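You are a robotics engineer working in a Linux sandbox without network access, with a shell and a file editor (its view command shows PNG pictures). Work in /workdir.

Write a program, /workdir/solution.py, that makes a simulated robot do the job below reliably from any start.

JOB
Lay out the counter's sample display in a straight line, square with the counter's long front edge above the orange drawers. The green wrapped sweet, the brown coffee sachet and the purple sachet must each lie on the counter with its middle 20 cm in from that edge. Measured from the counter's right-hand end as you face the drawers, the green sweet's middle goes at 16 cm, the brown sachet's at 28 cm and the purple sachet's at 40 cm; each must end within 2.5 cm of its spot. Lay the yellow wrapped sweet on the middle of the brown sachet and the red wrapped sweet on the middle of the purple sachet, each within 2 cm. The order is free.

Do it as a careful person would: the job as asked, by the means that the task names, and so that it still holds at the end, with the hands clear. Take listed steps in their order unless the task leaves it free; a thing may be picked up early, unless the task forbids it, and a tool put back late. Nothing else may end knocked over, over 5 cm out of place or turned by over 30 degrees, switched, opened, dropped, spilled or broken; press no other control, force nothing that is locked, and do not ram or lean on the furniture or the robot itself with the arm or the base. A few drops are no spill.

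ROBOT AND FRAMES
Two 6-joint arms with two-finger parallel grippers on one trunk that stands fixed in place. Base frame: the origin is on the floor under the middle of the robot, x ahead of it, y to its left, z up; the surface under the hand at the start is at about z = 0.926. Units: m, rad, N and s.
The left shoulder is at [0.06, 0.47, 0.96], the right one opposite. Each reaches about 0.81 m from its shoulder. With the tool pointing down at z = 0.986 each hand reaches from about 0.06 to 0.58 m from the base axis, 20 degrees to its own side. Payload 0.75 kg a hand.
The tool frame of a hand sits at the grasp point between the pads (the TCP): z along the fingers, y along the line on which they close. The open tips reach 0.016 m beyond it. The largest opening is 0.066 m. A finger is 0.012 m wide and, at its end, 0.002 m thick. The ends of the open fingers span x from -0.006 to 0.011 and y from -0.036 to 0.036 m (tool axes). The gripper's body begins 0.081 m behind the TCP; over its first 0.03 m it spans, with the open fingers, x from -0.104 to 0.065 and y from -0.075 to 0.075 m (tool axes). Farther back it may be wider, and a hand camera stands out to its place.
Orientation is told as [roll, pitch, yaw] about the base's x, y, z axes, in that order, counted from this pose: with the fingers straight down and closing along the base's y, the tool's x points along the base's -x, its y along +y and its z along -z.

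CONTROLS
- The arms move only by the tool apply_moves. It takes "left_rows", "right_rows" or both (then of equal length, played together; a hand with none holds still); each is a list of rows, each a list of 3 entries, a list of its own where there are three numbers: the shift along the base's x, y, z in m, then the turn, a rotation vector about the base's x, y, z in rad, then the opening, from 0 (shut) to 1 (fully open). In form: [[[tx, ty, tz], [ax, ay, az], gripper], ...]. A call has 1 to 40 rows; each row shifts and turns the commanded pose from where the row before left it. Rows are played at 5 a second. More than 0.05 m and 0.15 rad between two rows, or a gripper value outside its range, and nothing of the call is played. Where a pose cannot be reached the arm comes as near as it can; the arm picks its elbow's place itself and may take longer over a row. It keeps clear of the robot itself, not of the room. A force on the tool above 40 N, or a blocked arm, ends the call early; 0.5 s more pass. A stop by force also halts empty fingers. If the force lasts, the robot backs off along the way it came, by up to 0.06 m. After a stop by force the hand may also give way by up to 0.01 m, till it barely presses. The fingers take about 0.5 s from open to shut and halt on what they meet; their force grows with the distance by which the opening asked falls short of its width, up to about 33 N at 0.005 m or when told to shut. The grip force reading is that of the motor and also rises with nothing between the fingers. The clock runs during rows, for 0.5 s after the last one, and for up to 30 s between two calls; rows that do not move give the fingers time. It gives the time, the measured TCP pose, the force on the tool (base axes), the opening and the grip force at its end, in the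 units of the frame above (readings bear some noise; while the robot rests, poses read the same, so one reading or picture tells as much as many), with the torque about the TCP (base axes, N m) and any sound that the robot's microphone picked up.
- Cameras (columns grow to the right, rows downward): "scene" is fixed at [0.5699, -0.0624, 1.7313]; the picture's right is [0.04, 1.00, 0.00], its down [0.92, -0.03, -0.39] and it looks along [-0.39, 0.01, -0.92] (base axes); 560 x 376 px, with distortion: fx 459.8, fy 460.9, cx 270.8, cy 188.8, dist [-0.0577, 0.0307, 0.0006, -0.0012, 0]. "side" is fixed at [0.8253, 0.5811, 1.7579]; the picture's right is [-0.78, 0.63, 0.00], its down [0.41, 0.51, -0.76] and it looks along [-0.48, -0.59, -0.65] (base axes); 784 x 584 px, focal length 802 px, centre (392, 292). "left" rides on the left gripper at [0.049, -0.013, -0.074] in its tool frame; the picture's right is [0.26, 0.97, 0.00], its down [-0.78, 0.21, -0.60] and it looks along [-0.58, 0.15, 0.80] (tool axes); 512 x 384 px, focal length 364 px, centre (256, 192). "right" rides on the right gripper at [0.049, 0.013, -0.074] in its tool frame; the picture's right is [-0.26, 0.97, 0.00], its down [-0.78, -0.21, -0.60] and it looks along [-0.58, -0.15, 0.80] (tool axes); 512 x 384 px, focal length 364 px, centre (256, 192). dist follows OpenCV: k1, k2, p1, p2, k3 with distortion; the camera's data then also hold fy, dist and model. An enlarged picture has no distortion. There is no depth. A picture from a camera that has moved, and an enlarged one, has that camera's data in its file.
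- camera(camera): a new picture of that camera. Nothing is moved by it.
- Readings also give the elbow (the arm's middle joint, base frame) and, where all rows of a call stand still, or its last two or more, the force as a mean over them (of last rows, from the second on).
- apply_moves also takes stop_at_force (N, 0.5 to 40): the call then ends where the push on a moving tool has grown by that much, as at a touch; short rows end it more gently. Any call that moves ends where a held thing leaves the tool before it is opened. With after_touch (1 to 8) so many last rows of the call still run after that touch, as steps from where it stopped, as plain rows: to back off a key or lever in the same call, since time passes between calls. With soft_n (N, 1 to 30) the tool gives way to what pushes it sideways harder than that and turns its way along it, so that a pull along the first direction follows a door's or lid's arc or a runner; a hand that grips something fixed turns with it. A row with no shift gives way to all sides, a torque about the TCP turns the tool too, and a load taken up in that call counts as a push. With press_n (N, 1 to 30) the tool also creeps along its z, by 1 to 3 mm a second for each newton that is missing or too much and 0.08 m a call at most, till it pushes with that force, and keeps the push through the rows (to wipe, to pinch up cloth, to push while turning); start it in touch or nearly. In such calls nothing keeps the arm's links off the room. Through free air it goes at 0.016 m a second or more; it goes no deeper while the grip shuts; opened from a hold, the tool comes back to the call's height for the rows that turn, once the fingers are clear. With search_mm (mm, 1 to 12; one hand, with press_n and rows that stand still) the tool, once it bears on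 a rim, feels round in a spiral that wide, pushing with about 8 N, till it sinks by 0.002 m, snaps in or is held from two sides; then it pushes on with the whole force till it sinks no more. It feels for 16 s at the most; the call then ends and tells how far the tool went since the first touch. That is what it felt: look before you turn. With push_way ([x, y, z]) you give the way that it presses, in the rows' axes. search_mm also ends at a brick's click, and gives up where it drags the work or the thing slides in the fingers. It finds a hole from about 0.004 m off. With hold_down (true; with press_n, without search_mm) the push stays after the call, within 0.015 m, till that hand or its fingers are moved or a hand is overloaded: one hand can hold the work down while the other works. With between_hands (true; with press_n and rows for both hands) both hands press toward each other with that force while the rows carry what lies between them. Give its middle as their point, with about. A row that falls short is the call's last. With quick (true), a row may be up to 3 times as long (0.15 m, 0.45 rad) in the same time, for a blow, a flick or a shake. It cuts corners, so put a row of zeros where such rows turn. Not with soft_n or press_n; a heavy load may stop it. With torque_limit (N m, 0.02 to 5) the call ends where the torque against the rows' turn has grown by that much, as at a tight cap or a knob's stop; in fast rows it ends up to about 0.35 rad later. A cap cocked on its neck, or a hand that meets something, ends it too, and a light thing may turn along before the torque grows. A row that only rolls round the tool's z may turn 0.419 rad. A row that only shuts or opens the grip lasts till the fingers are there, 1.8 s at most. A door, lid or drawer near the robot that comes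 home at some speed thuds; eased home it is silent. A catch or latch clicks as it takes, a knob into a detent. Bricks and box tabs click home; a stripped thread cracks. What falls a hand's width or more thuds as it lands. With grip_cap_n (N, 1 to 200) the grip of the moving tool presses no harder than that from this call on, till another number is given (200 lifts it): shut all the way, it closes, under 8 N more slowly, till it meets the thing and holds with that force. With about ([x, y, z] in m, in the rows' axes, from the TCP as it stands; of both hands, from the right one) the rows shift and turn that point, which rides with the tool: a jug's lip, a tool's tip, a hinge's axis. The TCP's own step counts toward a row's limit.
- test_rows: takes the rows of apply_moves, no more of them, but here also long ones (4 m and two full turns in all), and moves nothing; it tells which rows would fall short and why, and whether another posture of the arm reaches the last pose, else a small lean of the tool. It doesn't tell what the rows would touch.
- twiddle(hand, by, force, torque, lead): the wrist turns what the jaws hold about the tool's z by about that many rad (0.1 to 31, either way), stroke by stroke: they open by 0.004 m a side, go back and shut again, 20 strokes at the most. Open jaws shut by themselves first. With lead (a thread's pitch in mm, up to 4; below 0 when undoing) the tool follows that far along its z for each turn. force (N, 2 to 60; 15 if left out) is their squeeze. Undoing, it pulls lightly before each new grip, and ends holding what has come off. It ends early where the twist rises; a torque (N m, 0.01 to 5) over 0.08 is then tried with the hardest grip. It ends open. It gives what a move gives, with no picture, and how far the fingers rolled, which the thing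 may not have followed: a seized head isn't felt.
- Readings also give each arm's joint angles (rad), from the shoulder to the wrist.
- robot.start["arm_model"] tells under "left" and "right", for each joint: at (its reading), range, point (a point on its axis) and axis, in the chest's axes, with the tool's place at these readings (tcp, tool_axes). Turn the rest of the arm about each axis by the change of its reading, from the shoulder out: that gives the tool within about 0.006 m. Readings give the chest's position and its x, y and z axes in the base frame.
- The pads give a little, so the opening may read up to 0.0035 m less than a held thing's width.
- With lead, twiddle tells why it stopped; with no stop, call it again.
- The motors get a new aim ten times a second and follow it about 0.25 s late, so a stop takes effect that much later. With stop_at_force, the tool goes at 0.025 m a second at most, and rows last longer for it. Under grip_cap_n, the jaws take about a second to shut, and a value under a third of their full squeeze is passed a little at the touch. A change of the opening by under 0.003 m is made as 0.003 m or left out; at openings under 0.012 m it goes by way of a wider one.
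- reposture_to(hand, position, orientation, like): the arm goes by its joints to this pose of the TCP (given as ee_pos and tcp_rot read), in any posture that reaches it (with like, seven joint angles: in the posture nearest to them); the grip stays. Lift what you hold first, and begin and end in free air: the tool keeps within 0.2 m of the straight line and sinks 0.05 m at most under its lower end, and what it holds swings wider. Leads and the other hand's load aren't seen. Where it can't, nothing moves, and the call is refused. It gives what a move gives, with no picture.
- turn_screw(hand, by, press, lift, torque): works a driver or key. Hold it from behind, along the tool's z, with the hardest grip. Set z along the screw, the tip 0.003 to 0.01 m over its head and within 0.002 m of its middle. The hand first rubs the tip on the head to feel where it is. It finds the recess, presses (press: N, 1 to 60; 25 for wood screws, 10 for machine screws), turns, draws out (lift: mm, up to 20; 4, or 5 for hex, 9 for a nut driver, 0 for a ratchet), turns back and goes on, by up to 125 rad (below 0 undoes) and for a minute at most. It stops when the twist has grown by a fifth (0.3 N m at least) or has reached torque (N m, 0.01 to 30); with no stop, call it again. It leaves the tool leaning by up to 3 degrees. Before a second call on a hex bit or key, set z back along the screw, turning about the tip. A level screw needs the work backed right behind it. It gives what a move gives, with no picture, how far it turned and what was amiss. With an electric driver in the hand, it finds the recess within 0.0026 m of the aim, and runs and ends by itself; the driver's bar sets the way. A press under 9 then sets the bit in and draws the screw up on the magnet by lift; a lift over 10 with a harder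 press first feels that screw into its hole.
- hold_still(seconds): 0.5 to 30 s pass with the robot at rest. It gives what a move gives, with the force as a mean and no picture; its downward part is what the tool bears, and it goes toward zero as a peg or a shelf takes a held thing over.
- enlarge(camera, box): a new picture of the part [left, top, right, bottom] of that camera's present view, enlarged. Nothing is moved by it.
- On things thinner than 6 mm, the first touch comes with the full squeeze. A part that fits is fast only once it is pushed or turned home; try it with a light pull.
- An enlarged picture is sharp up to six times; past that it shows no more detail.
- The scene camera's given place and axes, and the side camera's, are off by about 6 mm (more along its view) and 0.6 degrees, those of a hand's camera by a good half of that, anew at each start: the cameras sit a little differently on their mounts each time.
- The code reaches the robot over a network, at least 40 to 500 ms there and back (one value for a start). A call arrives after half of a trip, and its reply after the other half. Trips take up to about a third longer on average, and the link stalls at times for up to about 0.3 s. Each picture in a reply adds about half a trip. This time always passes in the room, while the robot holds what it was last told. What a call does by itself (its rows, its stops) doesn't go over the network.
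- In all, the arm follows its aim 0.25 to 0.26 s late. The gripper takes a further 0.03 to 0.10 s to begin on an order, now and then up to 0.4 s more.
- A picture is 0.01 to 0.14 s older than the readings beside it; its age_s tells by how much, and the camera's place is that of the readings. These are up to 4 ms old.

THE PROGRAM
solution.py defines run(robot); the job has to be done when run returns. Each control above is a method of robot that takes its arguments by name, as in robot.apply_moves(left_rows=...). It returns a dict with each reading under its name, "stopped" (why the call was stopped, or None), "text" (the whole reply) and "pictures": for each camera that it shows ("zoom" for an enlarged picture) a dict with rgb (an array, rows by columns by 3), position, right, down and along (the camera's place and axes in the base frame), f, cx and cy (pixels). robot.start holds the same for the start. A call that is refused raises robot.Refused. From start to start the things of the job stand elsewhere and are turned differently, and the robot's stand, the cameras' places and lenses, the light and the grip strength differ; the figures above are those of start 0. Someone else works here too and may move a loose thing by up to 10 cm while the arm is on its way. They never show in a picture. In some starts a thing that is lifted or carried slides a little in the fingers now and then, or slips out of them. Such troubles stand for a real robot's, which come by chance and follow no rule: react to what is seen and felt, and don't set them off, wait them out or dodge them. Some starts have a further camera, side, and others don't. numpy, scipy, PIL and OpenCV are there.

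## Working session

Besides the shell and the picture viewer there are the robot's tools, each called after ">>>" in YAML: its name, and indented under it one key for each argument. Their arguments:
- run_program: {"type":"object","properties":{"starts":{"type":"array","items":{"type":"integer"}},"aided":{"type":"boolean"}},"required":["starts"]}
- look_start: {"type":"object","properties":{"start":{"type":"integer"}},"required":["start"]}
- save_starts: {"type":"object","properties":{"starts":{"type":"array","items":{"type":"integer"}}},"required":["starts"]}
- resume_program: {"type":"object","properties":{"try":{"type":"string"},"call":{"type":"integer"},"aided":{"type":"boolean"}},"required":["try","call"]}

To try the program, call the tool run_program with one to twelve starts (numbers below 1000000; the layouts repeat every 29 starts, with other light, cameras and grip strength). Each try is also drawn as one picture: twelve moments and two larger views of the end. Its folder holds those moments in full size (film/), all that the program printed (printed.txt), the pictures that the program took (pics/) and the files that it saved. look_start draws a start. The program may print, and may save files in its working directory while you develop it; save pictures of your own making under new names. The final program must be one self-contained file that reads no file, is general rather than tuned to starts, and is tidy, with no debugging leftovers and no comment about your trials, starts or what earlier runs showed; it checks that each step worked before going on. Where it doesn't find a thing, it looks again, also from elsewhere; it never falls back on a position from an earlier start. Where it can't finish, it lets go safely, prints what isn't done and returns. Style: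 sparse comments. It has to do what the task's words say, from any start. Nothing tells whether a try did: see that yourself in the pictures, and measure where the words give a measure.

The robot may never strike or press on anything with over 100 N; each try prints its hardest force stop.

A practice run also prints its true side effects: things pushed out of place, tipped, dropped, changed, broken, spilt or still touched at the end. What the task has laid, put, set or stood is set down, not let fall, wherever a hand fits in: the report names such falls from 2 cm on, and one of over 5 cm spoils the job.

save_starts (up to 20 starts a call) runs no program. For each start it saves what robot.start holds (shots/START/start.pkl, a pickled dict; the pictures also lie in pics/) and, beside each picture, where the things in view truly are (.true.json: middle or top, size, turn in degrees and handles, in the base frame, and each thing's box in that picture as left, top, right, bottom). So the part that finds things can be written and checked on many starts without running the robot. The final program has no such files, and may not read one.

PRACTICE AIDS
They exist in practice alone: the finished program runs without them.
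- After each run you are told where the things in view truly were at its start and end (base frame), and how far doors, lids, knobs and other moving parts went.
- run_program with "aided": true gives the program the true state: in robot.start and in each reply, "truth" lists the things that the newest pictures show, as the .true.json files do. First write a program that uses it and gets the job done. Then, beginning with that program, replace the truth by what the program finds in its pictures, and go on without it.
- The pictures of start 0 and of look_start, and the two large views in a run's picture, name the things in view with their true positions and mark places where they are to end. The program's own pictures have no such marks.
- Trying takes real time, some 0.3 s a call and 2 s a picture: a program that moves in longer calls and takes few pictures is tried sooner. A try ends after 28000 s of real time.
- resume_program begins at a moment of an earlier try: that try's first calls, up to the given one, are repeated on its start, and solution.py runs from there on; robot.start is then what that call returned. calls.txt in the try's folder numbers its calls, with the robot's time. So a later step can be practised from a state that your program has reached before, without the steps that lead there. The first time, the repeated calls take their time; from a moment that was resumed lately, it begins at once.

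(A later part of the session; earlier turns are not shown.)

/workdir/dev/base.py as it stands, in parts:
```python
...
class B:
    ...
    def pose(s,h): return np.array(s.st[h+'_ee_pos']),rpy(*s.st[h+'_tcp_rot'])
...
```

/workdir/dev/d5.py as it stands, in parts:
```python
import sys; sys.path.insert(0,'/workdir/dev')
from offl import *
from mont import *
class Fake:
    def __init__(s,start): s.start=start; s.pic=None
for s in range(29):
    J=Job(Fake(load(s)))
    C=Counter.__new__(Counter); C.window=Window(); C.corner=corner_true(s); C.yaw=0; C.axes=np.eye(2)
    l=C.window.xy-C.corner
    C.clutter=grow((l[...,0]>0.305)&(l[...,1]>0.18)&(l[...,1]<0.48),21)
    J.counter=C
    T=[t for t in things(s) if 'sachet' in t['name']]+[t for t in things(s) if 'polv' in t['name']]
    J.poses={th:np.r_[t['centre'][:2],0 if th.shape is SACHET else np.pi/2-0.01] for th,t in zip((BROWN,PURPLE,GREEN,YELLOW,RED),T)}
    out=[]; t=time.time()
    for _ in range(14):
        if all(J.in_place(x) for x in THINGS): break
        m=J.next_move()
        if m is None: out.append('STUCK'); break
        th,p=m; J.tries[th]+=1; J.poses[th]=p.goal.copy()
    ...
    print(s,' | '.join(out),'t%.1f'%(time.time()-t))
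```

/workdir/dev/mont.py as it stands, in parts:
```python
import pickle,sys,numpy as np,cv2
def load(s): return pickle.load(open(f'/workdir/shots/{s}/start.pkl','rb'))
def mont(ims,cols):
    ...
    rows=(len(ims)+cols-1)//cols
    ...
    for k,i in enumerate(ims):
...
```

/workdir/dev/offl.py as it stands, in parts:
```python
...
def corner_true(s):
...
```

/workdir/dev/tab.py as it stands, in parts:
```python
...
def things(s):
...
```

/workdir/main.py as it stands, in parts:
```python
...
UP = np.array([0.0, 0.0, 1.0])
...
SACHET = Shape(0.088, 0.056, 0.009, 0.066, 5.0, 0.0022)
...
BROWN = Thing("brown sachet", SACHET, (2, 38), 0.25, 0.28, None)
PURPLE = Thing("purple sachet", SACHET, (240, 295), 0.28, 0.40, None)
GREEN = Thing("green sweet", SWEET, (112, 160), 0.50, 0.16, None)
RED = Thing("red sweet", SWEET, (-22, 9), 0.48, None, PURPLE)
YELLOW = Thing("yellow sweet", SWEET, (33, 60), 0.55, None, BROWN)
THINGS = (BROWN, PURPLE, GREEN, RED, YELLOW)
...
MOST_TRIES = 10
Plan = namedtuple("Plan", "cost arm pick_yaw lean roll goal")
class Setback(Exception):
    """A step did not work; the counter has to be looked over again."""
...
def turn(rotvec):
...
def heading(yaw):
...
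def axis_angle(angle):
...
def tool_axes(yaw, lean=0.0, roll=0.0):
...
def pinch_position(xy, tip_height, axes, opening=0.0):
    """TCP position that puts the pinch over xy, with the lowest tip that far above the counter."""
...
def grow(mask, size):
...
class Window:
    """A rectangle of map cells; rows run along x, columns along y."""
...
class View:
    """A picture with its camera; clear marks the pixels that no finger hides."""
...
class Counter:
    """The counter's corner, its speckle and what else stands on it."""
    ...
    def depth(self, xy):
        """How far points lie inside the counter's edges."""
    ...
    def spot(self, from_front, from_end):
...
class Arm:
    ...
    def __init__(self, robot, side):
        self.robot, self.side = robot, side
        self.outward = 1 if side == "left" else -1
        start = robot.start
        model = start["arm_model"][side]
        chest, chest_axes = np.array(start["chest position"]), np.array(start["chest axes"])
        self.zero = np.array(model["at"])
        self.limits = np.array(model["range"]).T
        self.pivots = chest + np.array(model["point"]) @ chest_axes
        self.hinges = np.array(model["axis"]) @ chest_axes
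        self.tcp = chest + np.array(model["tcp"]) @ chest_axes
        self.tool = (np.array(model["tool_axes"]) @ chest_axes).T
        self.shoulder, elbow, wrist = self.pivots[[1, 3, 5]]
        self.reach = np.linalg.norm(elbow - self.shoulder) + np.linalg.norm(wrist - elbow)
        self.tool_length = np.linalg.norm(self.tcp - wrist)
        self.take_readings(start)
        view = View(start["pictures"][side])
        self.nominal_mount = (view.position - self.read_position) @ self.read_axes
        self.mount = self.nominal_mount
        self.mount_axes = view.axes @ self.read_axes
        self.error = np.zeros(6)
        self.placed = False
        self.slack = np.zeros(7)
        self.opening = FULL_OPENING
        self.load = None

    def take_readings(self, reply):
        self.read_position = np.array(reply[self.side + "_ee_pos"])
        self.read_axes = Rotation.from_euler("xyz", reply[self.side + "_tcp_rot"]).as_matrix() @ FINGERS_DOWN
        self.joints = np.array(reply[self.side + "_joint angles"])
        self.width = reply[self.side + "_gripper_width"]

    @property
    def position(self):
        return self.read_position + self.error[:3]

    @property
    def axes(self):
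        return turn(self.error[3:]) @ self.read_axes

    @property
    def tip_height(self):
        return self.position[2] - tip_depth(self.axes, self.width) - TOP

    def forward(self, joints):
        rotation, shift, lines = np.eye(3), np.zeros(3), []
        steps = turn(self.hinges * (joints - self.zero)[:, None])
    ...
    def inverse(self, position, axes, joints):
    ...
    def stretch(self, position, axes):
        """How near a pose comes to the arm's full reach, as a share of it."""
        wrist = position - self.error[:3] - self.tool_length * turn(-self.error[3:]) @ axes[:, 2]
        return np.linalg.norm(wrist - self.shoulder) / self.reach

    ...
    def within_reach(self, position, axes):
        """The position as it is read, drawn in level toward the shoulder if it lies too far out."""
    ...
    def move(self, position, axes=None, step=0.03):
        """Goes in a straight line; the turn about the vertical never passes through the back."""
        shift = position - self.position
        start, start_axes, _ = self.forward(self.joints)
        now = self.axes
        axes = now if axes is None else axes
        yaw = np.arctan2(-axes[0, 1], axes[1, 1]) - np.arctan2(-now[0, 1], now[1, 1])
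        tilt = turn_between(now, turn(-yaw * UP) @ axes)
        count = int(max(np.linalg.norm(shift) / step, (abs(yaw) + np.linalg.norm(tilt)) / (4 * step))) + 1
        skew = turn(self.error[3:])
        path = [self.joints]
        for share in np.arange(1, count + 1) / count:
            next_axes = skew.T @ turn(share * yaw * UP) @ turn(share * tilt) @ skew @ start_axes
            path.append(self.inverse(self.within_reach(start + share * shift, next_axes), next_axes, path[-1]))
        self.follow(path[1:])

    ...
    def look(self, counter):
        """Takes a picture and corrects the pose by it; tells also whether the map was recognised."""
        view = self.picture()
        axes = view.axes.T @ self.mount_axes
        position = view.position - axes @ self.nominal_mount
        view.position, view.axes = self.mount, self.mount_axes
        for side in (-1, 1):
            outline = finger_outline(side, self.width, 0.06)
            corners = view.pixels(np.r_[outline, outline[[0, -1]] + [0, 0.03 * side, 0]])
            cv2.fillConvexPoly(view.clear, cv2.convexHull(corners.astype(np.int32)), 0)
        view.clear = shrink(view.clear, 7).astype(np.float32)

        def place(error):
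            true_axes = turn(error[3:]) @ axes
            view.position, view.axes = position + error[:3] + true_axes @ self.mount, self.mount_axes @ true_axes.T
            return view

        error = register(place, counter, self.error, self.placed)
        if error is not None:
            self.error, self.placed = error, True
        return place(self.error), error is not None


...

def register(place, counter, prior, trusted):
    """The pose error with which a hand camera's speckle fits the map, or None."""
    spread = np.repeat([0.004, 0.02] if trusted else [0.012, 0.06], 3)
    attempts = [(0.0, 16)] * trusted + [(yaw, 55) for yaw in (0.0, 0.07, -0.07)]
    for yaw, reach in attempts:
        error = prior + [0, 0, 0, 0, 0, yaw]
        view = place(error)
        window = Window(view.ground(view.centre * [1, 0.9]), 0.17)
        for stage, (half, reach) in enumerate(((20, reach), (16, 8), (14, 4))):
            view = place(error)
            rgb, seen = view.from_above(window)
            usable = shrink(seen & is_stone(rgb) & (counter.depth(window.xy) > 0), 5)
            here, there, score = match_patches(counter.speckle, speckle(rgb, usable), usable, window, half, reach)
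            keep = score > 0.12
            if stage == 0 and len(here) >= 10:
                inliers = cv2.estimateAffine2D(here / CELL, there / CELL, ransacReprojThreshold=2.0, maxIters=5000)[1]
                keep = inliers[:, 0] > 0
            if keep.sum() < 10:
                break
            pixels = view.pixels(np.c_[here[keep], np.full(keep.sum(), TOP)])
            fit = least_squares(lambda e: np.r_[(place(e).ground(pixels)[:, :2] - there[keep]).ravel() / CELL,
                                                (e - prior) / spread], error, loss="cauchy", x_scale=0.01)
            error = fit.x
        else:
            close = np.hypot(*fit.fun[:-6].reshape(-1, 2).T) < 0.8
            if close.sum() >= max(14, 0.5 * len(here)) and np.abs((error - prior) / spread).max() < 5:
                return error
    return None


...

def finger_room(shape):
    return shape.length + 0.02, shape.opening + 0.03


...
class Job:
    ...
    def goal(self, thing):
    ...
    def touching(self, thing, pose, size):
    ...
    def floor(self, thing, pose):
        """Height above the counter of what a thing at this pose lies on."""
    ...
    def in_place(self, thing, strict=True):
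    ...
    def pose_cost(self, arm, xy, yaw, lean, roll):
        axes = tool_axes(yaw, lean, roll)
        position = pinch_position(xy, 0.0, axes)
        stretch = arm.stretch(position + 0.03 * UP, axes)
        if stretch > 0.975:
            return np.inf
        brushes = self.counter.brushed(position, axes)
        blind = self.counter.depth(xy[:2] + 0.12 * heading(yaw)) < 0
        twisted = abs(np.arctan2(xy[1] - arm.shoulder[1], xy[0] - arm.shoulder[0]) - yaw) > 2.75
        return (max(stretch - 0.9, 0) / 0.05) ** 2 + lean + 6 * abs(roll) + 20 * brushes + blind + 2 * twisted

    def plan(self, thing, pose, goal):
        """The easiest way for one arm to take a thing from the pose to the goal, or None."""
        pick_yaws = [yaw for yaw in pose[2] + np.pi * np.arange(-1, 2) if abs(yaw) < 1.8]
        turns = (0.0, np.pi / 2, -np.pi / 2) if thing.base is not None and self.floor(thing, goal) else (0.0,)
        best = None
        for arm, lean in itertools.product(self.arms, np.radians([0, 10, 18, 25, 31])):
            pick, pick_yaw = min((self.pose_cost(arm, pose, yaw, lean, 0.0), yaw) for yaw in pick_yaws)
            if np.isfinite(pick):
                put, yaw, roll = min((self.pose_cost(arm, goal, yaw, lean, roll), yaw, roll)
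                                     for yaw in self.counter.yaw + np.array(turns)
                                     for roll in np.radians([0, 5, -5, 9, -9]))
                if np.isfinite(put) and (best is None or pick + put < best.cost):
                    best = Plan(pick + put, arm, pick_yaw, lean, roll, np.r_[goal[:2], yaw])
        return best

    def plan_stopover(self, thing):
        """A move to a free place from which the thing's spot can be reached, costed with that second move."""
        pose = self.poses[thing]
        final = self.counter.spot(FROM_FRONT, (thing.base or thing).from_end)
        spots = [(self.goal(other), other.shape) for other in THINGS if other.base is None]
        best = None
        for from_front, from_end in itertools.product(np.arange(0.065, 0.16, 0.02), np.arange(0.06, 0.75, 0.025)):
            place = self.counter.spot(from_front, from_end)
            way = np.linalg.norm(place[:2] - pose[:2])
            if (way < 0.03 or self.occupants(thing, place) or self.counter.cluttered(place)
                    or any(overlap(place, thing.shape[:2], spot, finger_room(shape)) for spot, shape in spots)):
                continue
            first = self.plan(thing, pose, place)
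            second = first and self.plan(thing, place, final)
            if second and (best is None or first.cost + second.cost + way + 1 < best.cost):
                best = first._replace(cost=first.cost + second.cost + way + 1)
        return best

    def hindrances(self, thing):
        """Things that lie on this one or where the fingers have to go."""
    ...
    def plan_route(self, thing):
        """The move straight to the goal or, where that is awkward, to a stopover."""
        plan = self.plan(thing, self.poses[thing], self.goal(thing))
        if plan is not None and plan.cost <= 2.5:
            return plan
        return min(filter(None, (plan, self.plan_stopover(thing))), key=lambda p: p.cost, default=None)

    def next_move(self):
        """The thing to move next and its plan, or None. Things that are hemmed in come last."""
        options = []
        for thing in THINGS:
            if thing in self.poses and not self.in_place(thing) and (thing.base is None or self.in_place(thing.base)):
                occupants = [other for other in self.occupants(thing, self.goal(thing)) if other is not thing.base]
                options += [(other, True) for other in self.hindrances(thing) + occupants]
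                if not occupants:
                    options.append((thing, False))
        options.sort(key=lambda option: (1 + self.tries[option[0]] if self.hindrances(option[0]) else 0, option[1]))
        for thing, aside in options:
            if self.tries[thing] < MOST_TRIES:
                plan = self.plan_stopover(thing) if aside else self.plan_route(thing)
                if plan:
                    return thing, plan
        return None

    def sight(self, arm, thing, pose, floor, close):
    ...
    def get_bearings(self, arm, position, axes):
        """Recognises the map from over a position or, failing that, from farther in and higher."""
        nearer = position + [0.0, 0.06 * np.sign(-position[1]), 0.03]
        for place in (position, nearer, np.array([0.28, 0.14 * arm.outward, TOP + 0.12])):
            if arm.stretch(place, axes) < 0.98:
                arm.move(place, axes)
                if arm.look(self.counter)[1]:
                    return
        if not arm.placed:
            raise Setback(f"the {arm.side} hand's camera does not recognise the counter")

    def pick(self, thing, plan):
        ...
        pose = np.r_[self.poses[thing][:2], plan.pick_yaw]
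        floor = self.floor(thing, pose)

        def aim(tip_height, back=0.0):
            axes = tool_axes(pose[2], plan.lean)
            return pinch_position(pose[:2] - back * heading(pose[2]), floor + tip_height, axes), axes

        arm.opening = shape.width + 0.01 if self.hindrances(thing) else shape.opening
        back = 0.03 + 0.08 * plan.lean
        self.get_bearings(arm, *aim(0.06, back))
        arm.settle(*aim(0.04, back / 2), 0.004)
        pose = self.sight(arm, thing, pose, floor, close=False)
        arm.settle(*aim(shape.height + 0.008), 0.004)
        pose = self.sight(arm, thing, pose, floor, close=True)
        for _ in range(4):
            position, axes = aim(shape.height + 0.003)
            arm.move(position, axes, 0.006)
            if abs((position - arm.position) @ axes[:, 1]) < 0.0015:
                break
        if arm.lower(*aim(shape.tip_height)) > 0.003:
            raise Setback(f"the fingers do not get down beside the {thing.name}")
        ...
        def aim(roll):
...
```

```bash
cd /workdir && python3 - <<'EOF'
s=open('main.py').read()
def rep(a,b):
    global s
    assert s.count(a)==1,(s.count(a),a)
    s=s.replace(a,b)
rep('''        self.take_readings(start)
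        view = View(start["pictures"][side])
''','''        self.sightings = []
        self.seen_error, self.seen_jacobian = np.zeros(6), np.zeros((6, 7))
        self.joint_errors = np.zeros(7)
        self.take_readings(start)
        view = View(start["pictures"][side])
''')
rep('''        self.error = np.zeros(6)
        self.placed = False
''','')
rep('''        self.width = reply[self.side + "_gripper_width"]
''','''        self.width = reply[self.side + "_gripper_width"]
        self.error = self.error_at(self.joints)

    def error_at(self, joints):
        """The error that was last seen, carried over to these joint angles."""
        return self.seen_error + (self.forward(joints)[2] - self.seen_jacobian) @ self.joint_errors

    def note_error(self, error):
        """Fits the errors of the joints' readings, beside a fixed shift of the map, to all errors seen."""
        self.error = self.seen_error = error
        self.seen_jacobian = self.forward(self.joints)[2]
        noise, spread = np.repeat([0.001, 0.005], 3), np.repeat([0.04, 0.006, 0.01], [7, 3, 3])
        self.sightings.append(np.c_[np.c_[self.seen_jacobian, np.eye(6)] * spread, error] / noise[:, None])
        causes, errors = np.hsplit(np.vstack(self.sightings), [13])
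        self.joint_errors = (spread * np.linalg.solve(causes.T @ causes + np.eye(13), causes.T @ errors[:, 0]))[:7]
''')
rep('''        wrist = position - self.error[:3] - self.tool_length * turn(-self.error[3:]) @ axes[:, 2]
''','''        wrist = position - self.seen_error[:3] - self.tool_length * turn(-self.seen_error[3:]) @ axes[:, 2]
''')
rep('''        skew = turn(self.error[3:])
        path = [self.joints]
        for share in np.arange(1, count + 1) / count:
            next_axes = skew.T @ turn(share * yaw * UP) @ turn(share * tilt) @ skew @ start_axes
            path.append(self.inverse(self.within_reach(start + share * shift, next_axes), next_axes, path[-1]))
''','''        start, start_axes = start + self.error[:3], turn(self.error[3:]) @ start_axes
        path = [self.joints]
        for share in np.arange(1, count + 1) / count:
            error = self.error_at(path[-1])
            next_axes = turn(-error[3:]) @ turn(share * yaw * UP) @ turn(share * tilt) @ start_axes
            next_position = self.within_reach(start + share * shift - error[:3], next_axes)
            path.append(self.inverse(next_position, next_axes, path[-1]))
''')
rep('''        error = register(place, counter, self.error, self.placed)
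        if error is not None:
            self.error, self.placed = error, True
''','''        error = register(place, counter, self.error, bool(self.sightings))
        if error is not None:
            self.note_error(error)
''')
rep('''def register(place, counter, prior, trusted):
    """The pose error with which a hand camera's speckle fits the map, or None."""
    spread = np.repeat([0.004, 0.02] if trusted else [0.012, 0.06], 3)
    attempts = [(0.0, 16)] * trusted + [(yaw, 55) for yaw in (0.0, 0.07, -0.07)]
    for yaw, reach in attempts:
        error = prior + [0, 0, 0, 0, 0, yaw]
''','''def register(place, counter, expected, trusted):
    """The pose error with which a hand camera's speckle fits the map, or None. Looks near the expected one first."""
    narrow, wide = np.repeat([[0.004, 0.02], [0.012, 0.06]], 3, axis=1)
    attempts = [(expected, 0.0, narrow, 16), (expected, 0.0, wide, 55)] * trusted
    attempts += [(np.zeros(6), yaw, wide, 55) for yaw in (0.0, 0.07, -0.07)]
    for prior, yaw, spread, reach in attempts:
        error = prior + [0, 0, 0, 0, 0, yaw]
''')
rep('''        if not arm.placed:
''','''        if not arm.sightings:
''')
rep('''        return (max(stretch - 0.9, 0) / 0.05) ** 2 + lean + 6 * abs(roll) + 20 * brushes + blind + 2 * twisted
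''','''        strain = (max(stretch - 0.9, 0) / 0.05) ** 2 + 150 * max(stretch - 0.95, 0)
        return strain + lean + 6 * abs(roll) + 20 * brushes + blind + 2 * twisted
''')
rep('''        back = 0.03 + 0.08 * plan.lean
        self.get_bearings(arm, *aim(0.06, back))
''','''        back = 0.03 + 0.08 * plan.lean
        self.get_bearings(arm, *aim(0.06, back))
        if self.pose_cost(arm, plan.goal, plan.goal[2], plan.lean, plan.roll) > plan.cost + 2:
            raise Setback(f"the {arm.side} arm reaches less far than planned")
''')
open('main.py','w').write(s)
EOF
grep -n "placed" main.py; python3 dev/rp2.py | tail -14 | cut -c1-150; python3 dev/d5.py > out/plan_new.txt; diff <(sed 's/ t[0-9.]*$//' out/plan_old.txt) <(sed 's/ t[0-9.]*$//' out/plan_new.txt) | grep '^[<>]' | cut -c1-200
```

```text
151 right True [ 2.3  4.3 -2.2] [-3.2 -5.5 -1.2] cam [ 298.9   -6.3 1114.2] [ 276.5 -165.5  -90. ] [ 276.1 -162.4   89.1]
154 right True [ 4.5  3.5 -1.3] [-3.4 -5.2 -0.7] cam [ 304.   -88.3 1128.2] [ 276.5 -163.5  -90. ] [ 276.1 -162.4   89.1]
156 right True [ 5.2  4.2 -0.6] [-3.5 -5.2  0.6] cam [ 301.5  -89.1 1063.9] [ 276.5 -163.5  -90. ] [ 276.1 -162.4   89.1]
164 right True [ 4.2  4.2 -0.9] [-3.3 -5.3  0.1] cam [ 298.   -64.4 1085. ] [ 276.5 -164.1  -90. ] [ 276.  -162.4   89.1]
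166 right True [ 2.4  4.2 -1.9] [-3.1 -5.5 -1.1] cam [ 297.9   -7.5 1114. ] [ 276.5 -165.5   90. ] [ 276.  -162.4   89.1]
169 right True [ 4.3  3.6 -1.2] [-3.4 -5.2 -0.7] cam [ 303.   -87.3 1129.6] [ 276.5 -163.5  -90. ] [ 276.  -162.4   89.1]
171 right True [ 5.2  4.3 -0.5] [-3.5 -5.2  0.6] cam [ 301.3  -88.  1061.8] [ 276.5 -163.9  -90. ] [ 276.  -162.4   89.1]
173 right True [ 5.3  4.5 -0. ] [-3.6 -5.   1.1] cam [ 302.1 -110.1 1046.1] [ 275.9 -163.6  -89. ] [ 276.  -162.4   89.1]
189 right True [ 4.4  4.  -0.9] [-3.4 -5.3  0. ] cam [ 298.7  -66.2 1086.2] [ 276.5 -164.5  -90. ] [ 276.1 -162.3   89. ]
191 right True [ 2.4  4.3 -1.7] [-3.1 -5.5 -1.1] cam [ 299.4   -6.1 1113.2] [ 275.5 -165.5  -90. ] [ 276.1 -162.3   89. ]
193 right True [ 4.2  3.4 -1.2] [-3.4 -5.2 -0.7] cam [ 302.7  -87.6 1127.6] [ 276.5 -163.5  -90. ] [ 276.1 -162.3   89. ]
195 right True [ 5.1  4.  -0.7] [-3.5 -5.1  0.6] cam [ 300.6  -87.3 1063.8] [ 276.5 -163.5  -90. ] [ 276.1 -162.3   89. ]
197 right True [5.4 4.5 0.1] [-3.5 -5.1  1.1] cam [ 301.1 -110.5 1046.1] [ 276.5 -163.5  -90. ] [ 276.1 -162.3   89. ]
213 right True [ 4.4  4.2 -0.8] [-3.4 -5.3  0. ] cam [ 298.4  -64.9 1084.5] [ 276.5 -164.5   90. ] [ 276.5 -161.5   90. ]
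< 2 b:R y0 l31 r0 c2.4 | p:L y0 l18 r0 c0.8 | g:R y-91 l0 r0 c0.0 | r*:R y89 l0 r0 c2.2 | r:L y0 l18 r0 c0.8 | y:R y89 l18 r0 c0.6
> 2 b*:L y0 l0 r0 c1.9 | b:R y0 l18 r0 c0.6 | p:L y0 l18 r0 c0.8 | g:R y-91 l0 r0 c0.0 | r*:R y89 l0 r0 c2.2 | r:L y0 l18 r0 c0.8 | y:R y89 l18 r0 c0.6
< 5 b:L y0 l31 r-9 c3.9 | p:L y0 l18 r0 c0.7 | g:R y89 l10 r0 c0.4 | r*:R y89 l31 r0 c3.4 | r:L y0 l25 r0 c1.0 | y:R y89 l31 r-5 c1.9
> 5 b:L y0 l31 r-9 c6.8 | p:L y0 l18 r0 c0.7 | g:R y89 l10 r0 c0.4 | r*:R y89 l31 r0 c3.4 | r:L y0 l25 r0 c1.0 | y:R y89 l31 r-5 c1.9
< 9 b*:L y0 l18 r0 c4.1 | b:R y0 l31 r0 c2.1 | p:L y0 l18 r0 c0.8 | g:R y-91 l0 r0 c0.0 | r:R y89 l31 r-9 c2.5 | y:R y89 l18 r0 c0.6
> 9 b*:L y0 l18 r0 c4.2 | b:R y0 l31 r0 c2.3 | p:L y0 l18 r0 c0.8 | g:R y-91 l0 r0 c0.0 | r:R y89 l31 r-9 c2.5 | y:R y89 l18 r0 c0.6
< 11 b:L y0 l31 r-9 c3.9 | p:L y0 l18 r0 c0.7 | g:R y89 l10 r0 c0.4 | r*:R y89 l10 r0 c2.9 | r:L y0 l25 r0 c1.1 | y:R y89 l31 r-5 c1.9
> 11 b:L y0 l31 r-9 c6.8 | p:L y0 l18 r0 c0.7 | g:R y89 l10 r0 c0.4 | r*:R y89 l10 r0 c2.9 | r:L y0 l25 r0 c1.1 | y:R y89 l31 r-5 c1.9
< 20 b:L y0 l31 r-9 c3.9 | p:L y0 l18 r0 c0.7 | g:R y89 l10 r0 c0.4 | r*:R y89 l31 r0 c3.6 | r:L y0 l18 r0 c0.7 | y:R y89 l31 r-5 c1.9
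< 21 b:R y0 l31 r0 c3.2 | p:L y0 l31 r-9 c2.8 | r:R y89 l31 r-9 c2.4 | g:R y-91 l0 r0 c0.0 | y:R y89 l18 r0 c0.6
> 20 b:L y0 l31 r-9 c6.7 | p:L y0 l18 r0 c0.7 | g:R y89 l10 r0 c0.4 | r*:R y89 l31 r0 c3.6 | r:L y0 l18 r0 c0.7 | y:R y89 l31 r-5 c1.9
> 21 b*:L y0 l31 r0 c3.4 | b:R y0 l25 r0 c1.0 | p:L y0 l31 r-9 c2.8 | r:R y89 l31 r-9 c2.4 | g:R y-91 l0 r0 c0.0 | y:R y89 l18 r0 c0.6
```

```bash
cd /workdir && python3 - <<'EOF'
s=open('main.py').read()
def rep(a,b):
    global s
    assert s.count(a)==1,(s.count(a),a)
    s=s.replace(a,b)
rep('''        if stretch > 0.975:
''','''        if stretch > 0.985:
''')
rep('''        """The thing to move next and its plan, or None. Things that are hemmed in come last."""''',
'''        """The thing to move next and its plan, or None. Hemmed-in things and far reaches come last."""''')
rep('''        for thing, aside in options:
            if self.tries[thing] < MOST_TRIES:
                plan = self.plan_stopover(thing) if aside else self.plan_route(thing)
                if plan:
                    return thing, plan
        return None
''','''        awkward = []
        for thing, aside in options:
            if self.tries[thing] < MOST_TRIES:
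                plan = self.plan_stopover(thing) if aside else self.plan_route(thing)
                if plan and plan.cost < 5.5:
                    return thing, plan
                awkward += [(thing, plan)] if plan else []
        return min(awkward, key=lambda move: move[1].cost, default=None)
''')
open('main.py','w').write(s)
EOF
python3 dev/d5.py > out/plan_new.txt; diff <(sed 's/ t[0-9.]*$//' out/plan_old.txt) <(sed 's/ t[0-9.]*$//' out/plan_new.txt) | grep '^[>]' | cut -c1-220
cat > dev/d6.py <<'EOF'
import sys; sys.path.insert(0,'/workdir/dev')
from offl import *
from mont import *
from multiprocessing import Pool
class Fake:
    def __init__(s,start): s.start=start; s.pic=None
def one(a):
    s,ex,ey=a
    J=Job(Fake(load(s)))
    for A in J.arms: A.seen_error=np.r_[-ex,ey*A.outward,0,0,0,0]
    C=Counter.__new__(Counter); C.window=Window(); C.corner=corner_true(s); C.yaw=0; C.axes=np.eye(2)
    l=C.window.xy-C.corner
    C.clutter=grow((l[...,0]>0.305)&(l[...,1]>0.18)&(l[...,1]<0.48),21)
    J.counter=C
    T=[t for t in things(s) if 'sachet' in t['name']]+[t for t in things(s) if 'polv' in t['name']]
    J.poses={th:np.r_[t['centre'][:2],0 if th.shape is SACHET else np.pi/2-0.01] for th,t in zip((BROWN,PURPLE,GREEN,YELLOW,RED),T)}
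    out=[]; worst=0
    for _ in range(20):
        if all(J.in_place(x) for x in THINGS): break
        m=J.next_move()
        if m is None: out.append('STUCK'); break
        th,p=m; J.tries[th]+=1
        st=max(p.arm.stretch(pinch_position(xy,0.03,ax),ax) for xy,ax in((p.goal,tool_axes(p.goal[2],p.lean,p.roll)),(J.poses[th],tool_axes(p.pick_yaw,p.lean))))
        worst=max(worst,st); J.poses[th]=p.goal.copy()
        out.append(f"{th.name[0]}{'' if J.in_place(th) else '*'}{p.arm.side[0].upper()}{p.cost:.1f}")
    return s,ex,ey,worst,out
if __name__=='__main__':
    with Pool(4) as P:
        for s,ex,ey,w,out in P.map(one,[(s,ex,ey) for ex,ey in((0,0),(0.008,0.008),(0.015,0.015)) for s in range(29)]):
            if w>0.96 or 'STUCK' in out or len(out)>8: print(s,ex,ey,'%.3f'%w,' '.join(out))
EOF
python3 dev/d6.py
```

```text
> 2 b*:L y0 l0 r0 c1.9 | b:R y0 l18 r0 c0.6 | p:L y0 l18 r0 c0.8 | g:R y-91 l0 r0 c0.0 | r*:R y89 l0 r0 c2.2 | r:L y0 l18 r0 c0.8 | y:R y89 l18 r0 c0.6
> 5 p:L y0 l18 r0 c0.7 | g:R y89 l10 r0 c0.4 | b:L y0 l31 r-9 c6.8 | r*:R y89 l31 r0 c3.4 | r:L y0 l25 r0 c1.0 | y:R y89 l31 r-5 c1.9
> 9 b*:L y0 l18 r0 c4.2 | b:R y0 l31 r0 c2.3 | p:L y0 l18 r0 c0.8 | g:R y-91 l0 r0 c0.0 | r:R y89 l31 r-9 c2.5 | y:R y89 l18 r0 c0.6
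> 11 g:R y89 l10 r0 c0.4 | b*:L y0 l18 r0 c3.8 | b:R y0 l31 r5 c2.1 | p:L y0 l18 r0 c0.7 | r*:R y89 l10 r0 c2.9 | r:L y0 l25 r0 c1.1 | y:R y89 l31 r-5 c1.9
> 20 p:L y0 l18 r0 c0.7 | g:R y89 l10 r0 c0.4 | b*:L y0 l0 r0 c4.1 | b:R y0 l31 r5 c2.6 | r*:R y89 l31 r0 c3.6 | r:L y0 l18 r0 c0.7 | y:R y89 l31 r-5 c1.9
> 21 b*:L y0 l31 r0 c3.4 | b:R y0 l25 r0 c1.0 | p:L y0 l31 r-9 c2.8 | r:R y89 l31 r-9 c2.4 | g:R y-91 l0 r0 c0.0 | y:R y89 l18 r0 c0.6
5 0 0 0.969 pL0.7 gR0.4 bL6.8 r*R3.4 rL1.0 yR1.9
5 0.008 0.008 0.900 pL0.9 gR0.6 STUCK
21 0.008 0.008 0.961 b*L4.0 bR1.2 pL5.1 rR3.0 gR0.0 yR0.7
5 0.015 0.015 0.916 pL1.0 gR0.6 STUCK
13 0.015 0.015 0.966 gR0.3 b*L7.4 bR5.4 pL2.0 r*R4.6 rL2.0 yR1.3
20 0.015 0.015 0.966 pL1.0 gR0.6 r*R4.5 rL1.0 b*L9.1 bR7.4 yR2.8
21 0.015 0.015 0.976 gR0.0 b*L5.6 bR1.4 yR0.9 pL8.2 rR6.0
```

```bash
cd /workdir && python3 - <<'EOF'
s=open('main.py').read()
def rep(a,b):
    global s
    assert s.count(a)==1,(s.count(a),a)
    s=s.replace(a,b)
rep('''def finger_room(shape):
''','''def hand_yaws(yaw):
    """The ways in which a hand can face along an axis."""
    return [way for way in yaw + np.pi * np.arange(-1, 2) if abs(way) < 1.8]


def finger_room(shape):
''')
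rep('''        pick_yaws = [yaw for yaw in pose[2] + np.pi * np.arange(-1, 2) if abs(yaw) < 1.8]
        turns = (0.0, np.pi / 2, -np.pi / 2) if thing.base is not None and self.floor(thing, goal) else (0.0,)
''','''        pick_yaws, put_yaws = hand_yaws(pose[2]), hand_yaws(goal[2])
        if self.floor(thing, goal):
            put_yaws += hand_yaws(goal[2] + np.pi / 2)
''')
rep('''                                     for yaw in self.counter.yaw + np.array(turns)
                                     for roll in np.radians([0, 5, -5, 9, -9]))
''','''                                     for yaw in put_yaws for roll in np.radians([0, 5, -5, 9, -9]))
''')
rep('''        for from_front, from_end in itertools.product(np.arange(0.065, 0.16, 0.02), np.arange(0.06, 0.75, 0.025)):
            place = self.counter.spot(from_front, from_end)
''','''        grid = itertools.product(np.arange(0.065, 0.16, 0.02), np.arange(0.06, 0.75, 0.025), (0.0, np.pi / 2))
        for from_front, from_end, yaw in grid:
            place = self.counter.spot(from_front, from_end) + [0.0, 0.0, yaw]
''')
rep('''            if second and (best is None or first.cost + second.cost + way + 1 < best.cost):
                best = first._replace(cost=first.cost + second.cost + way + 1)
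        return best
''','''            if second:
                plans.append(first._replace(cost=first.cost + second.cost + way + yaw / 2 + 1))
        return cheapest(plans)
''')
rep('''        spots = [(self.goal(other), other.shape) for other in THINGS if other.base is None]
        best = None
''','''        spots = [(self.goal(other), other.shape) for other in THINGS if other.base is None]
        plans = []
''')
rep('''        best = None
        for arm, lean in itertools''','''        plans = []
        for arm, lean in itertools''')
rep('''                if np.isfinite(put) and (best is None or pick + put < best.cost):
                    best = Plan(pick + put, arm, pick_yaw, lean, roll, np.r_[goal[:2], yaw])
        return best
''','''                if np.isfinite(put):
                    plans.append(Plan(pick + put, arm, pick_yaw, lean, roll, np.r_[goal[:2], yaw]))
        return cheapest(plans)
''')
rep('''        return min(filter(None, (plan, self.plan_stopover(thing))), key=lambda p: p.cost, default=None)
''','''        return cheapest([plan, self.plan_stopover(thing)])
''')
rep('''def hand_yaws(yaw):
''','''def cheapest(plans):
    return min(filter(None, plans), key=lambda plan: plan.cost, default=None)


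def hand_yaws(yaw):
''')
open('main.py','w').write(s)
EOF
python3 dev/d5.py > out/plan_new.txt; diff <(sed 's/ t[0-9.]*$//' out/plan_old.txt) <(sed 's/ t[0-9.]*$//' out/plan_new.txt) | grep '^[>]' | cut -c1-220; awk '{print $NF}' out/plan_new.txt | sort | tail -2;  python3 dev/d6.py
```

```text
> 2 b*:L y0 l0 r0 c1.9 | b:R y0 l18 r0 c0.6 | p:L y0 l18 r0 c0.8 | g:R y-91 l0 r0 c0.0 | r*:R y89 l0 r0 c2.2 | r:L y0 l18 r0 c0.8 | y:R y89 l18 r0 c0.6
> 3 b*:L y0 l31 r0 c3.7 | b:R y90 l18 r0 c0.6 | p:L y0 l18 r0 c0.8 | g:R y89 l10 r0 c0.3 | r*:R y89 l0 r0 c2.2 | r:L y0 l18 r0 c0.8 | y:R y-91 l10 r0 c0.6
> 5 b*:L y0 l0 r0 c4.0 | b:R y90 l31 r5 c2.2 | p:L y0 l18 r0 c0.7 | g:R y89 l10 r0 c0.4 | r*:R y-91 l18 r0 c3.4 | r:L y-90 l18 r0 c0.7 | y:R y89 l31 r-5 c1.9
> 8 b:L y0 l25 r0 c1.1 | p:L y0 l0 r0 c0.0 | r*:R y89 l0 r0 c2.8 | r:L y-90 l25 r0 c0.9 | y:R y89 l31 r0 c1.8 | g:R y89 l18 r0 c0.6
> 9 b*:L y0 l18 r0 c3.7 | b:R y90 l25 r0 c1.0 | p:L y0 l18 r0 c0.8 | g:R y-91 l0 r0 c0.0 | r:R y89 l31 r-9 c2.5 | y:R y89 l18 r0 c0.6
> 11 b*:L y0 l18 r0 c4.6 | b:R y90 l31 r5 c2.1 | p:L y0 l18 r0 c0.7 | g:R y89 l10 r0 c0.4 | r*:R y89 l10 r0 c2.9 | r:L y0 l25 r0 c1.1 | y:R y89 l31 r-5 c1.9
> 20 b*:L y0 l0 r0 c4.3 | b:R y90 l31 r5 c2.4 | p:L y0 l18 r0 c0.7 | g:R y89 l10 r0 c0.4 | r*:R y89 l31 r0 c3.6 | r:L y0 l18 r0 c0.7 | y:R y89 l31 r-5 c1.9
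> 21 b*:L y0 l31 r0 c3.4 | b:R y0 l25 r0 c1.0 | p:L y0 l31 r-9 c2.8 | r:R y89 l31 r-9 c2.4 | g:R y-91 l0 r0 c0.0 | y:R y89 l18 r0 c0.6
t2.7
t3.0
21 0.008 0.008 0.961 b*L4.0 bR1.2 pL5.1 rR3.0 gR0.0 yR0.7
21 0.015 0.015 0.976 gR0.0 b*L5.6 bR1.4 yR0.9 pL8.2 rR6.0
```

```bash
cd /workdir && nproc && cat > dev/d7.py <<'EOF'
import sys; sys.path.insert(0,'/workdir/dev')
from offl import *
from mont import *
from multiprocessing import Pool
class Fake:
    def __init__(s,start): s.start=start; s.pic=None
def one(seed):
    r=np.random.default_rng(seed); s=seed%29
    J=Job(Fake(load(s)))
    for A in J.arms: A.seen_error=np.r_[r.normal(0,0.006,2),0,r.normal(0,0.035,3)]
    C=Counter.__new__(Counter); C.window=Window(); C.corner=corner_true(s); C.yaw=0; C.axes=np.eye(2)
    l=C.window.xy-C.corner
    C.clutter=grow((l[...,0]>0.305)&(l[...,1]>0.18)&(l[...,1]<0.48),21)
    J.counter=C
    T=[t for t in things(s) if 'sachet' in t['name']]+[t for t in things(s) if 'polv' in t['name']]
    J.poses={th:np.r_[t['centre'][:2],0 if th.shape is SACHET else np.pi/2-0.01] for th,t in zip((BROWN,PURPLE,GREEN,YELLOW,RED),T)}
    out=[]; worst=0; when=r.integers(0,5)
    for k in range(25):
        if all(J.in_place(x) for x in THINGS): break
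        m=J.next_move()
        if m is None: out.append('STUCK '+' '.join('%s(%.0f %.0f %.0f)'%(t.name[0],*(p*[1000,1000,57.3])) for t,p in J.poses.items() if not J.in_place(t))); break
        th,p=m; J.tries[th]+=1
        if k==when:
            for _ in range(100):
                q=J.poses[th]+np.r_[r.uniform(0.04,0.1)*heading(r.uniform(0,7)),r.uniform(-0.6,0.6)]; q[2]=axis_angle(q[2])
                if C.depth(q[:2])>0.035 and (q[0]-C.corner[0])<0.25 and not J.touching(th,q,np.array(th.shape[:2])+0.01): J.poses[th]=q; break
            out.append('!'+th.name[0]); continue
        st=max(p.arm.stretch(pinch_position(xy,0.03,ax),ax) for xy,ax in((p.goal,tool_axes(p.goal[2],p.lean,p.roll)),(J.poses[th],tool_axes(p.pick_yaw,p.lean))))
        h='h' if J.hindrances(th) else ''
        worst=max(worst,st); J.poses[th]=np.r_[p.goal[:2]+r.normal(0,0.002,2),axis_angle(p.goal[2]+r.normal(0,0.02))]; J.moves[th]+=1
        out.append(f"{th.name[0]}{h}{'' if J.in_place(th) else '*'}{p.arm.side[0].upper()}{p.cost:.1f}")
    return seed,s,worst,out
if __name__=='__main__':
    with Pool(4) as P:
        R=P.map(one,range(290))
    for seed,s,w,out in R:
        t=' '.join(out)
        if w>0.968 or 'STUCK' in t or len(out)>10 or 'h' in t: print(seed,s,'%.3f'%w,t)
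    print(np.bincount([len(r[3]) for r in R]))
EOF
OMP_NUM_THREADS=1 python3 dev/d7.py
```

```text
2
21 21 0.949 bR1.5 pL3.0 rR1.7 ghR0.0 !y yR0.2
50 21 0.941 b*L3.6 bR1.3 pL2.7 !r rR2.7 ghR0.0 yR0.6
52 23 0.923 b*R2.5 pL1.8 !r rR1.1 ghR0.0 bR0.1 yR0.0
81 23 0.940 !b b*R1.6 pL1.7 rR1.0 ghR0.0 bR0.0 yR0.0
108 21 0.943 b*L3.2 bR1.1 pL1.9 !r rR2.4 ghR0.0 yR0.7
110 23 0.930 b*R2.5 !p pL1.4 rR1.3 ghR0.0 bR0.2 yR0.1
137 21 0.946 b*L3.8 bR1.0 p*L4.9 pR2.9 !r rR3.5 ghR0.0 yR0.6
139 23 0.942 b*R3.3 !p pL2.3 rR1.5 ghR0.0 bR0.3 yR0.3
166 21 0.954 b*L3.4 bR1.0 pL2.6 rR3.7 !g yhR0.6 gR0.0
168 23 0.930 b*R2.5 !p pL2.4 rR1.1 ghR0.0 bR0.1 yR0.0
195 21 0.945 b*L3.4 bR1.1 !p pL2.8 rR2.4 ghR0.0 yR0.6
197 23 0.932 b*R2.8 pL1.3 !r rR1.2 ghR0.0 bR0.2 yR0.1
224 21 0.947 !b b*L4.1 bR1.0 pL2.5 rR2.6 ghR0.0 yR0.6
226 23 0.920 b*R2.0 !p pL1.2 rR1.0 ghR0.0 bR0.0 yR0.0
253 21 0.950 b*L3.4 bR0.9 pL3.1 !r rR2.3 ghR0.0 yR0.5
255 23 0.938 b*R3.0 pL1.9 !r rR1.3 ghR0.0 bR0.3 yR0.1
258 26 0.931 bL2.4 pL0.3 !g r*R2.1 rL0.7 yhR1.0 gR0.0
282 21 0.948 !b bR2.0 pL2.9 rR2.4 ghR0.0 yR0.6
[  0   0   0   0   0   0  27 135 103  24   1]
```

```bash
cd /workdir && cat main.py dev/dbg.py > solution.py && python3 -c "import solution"
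```

```text
(no output)
```

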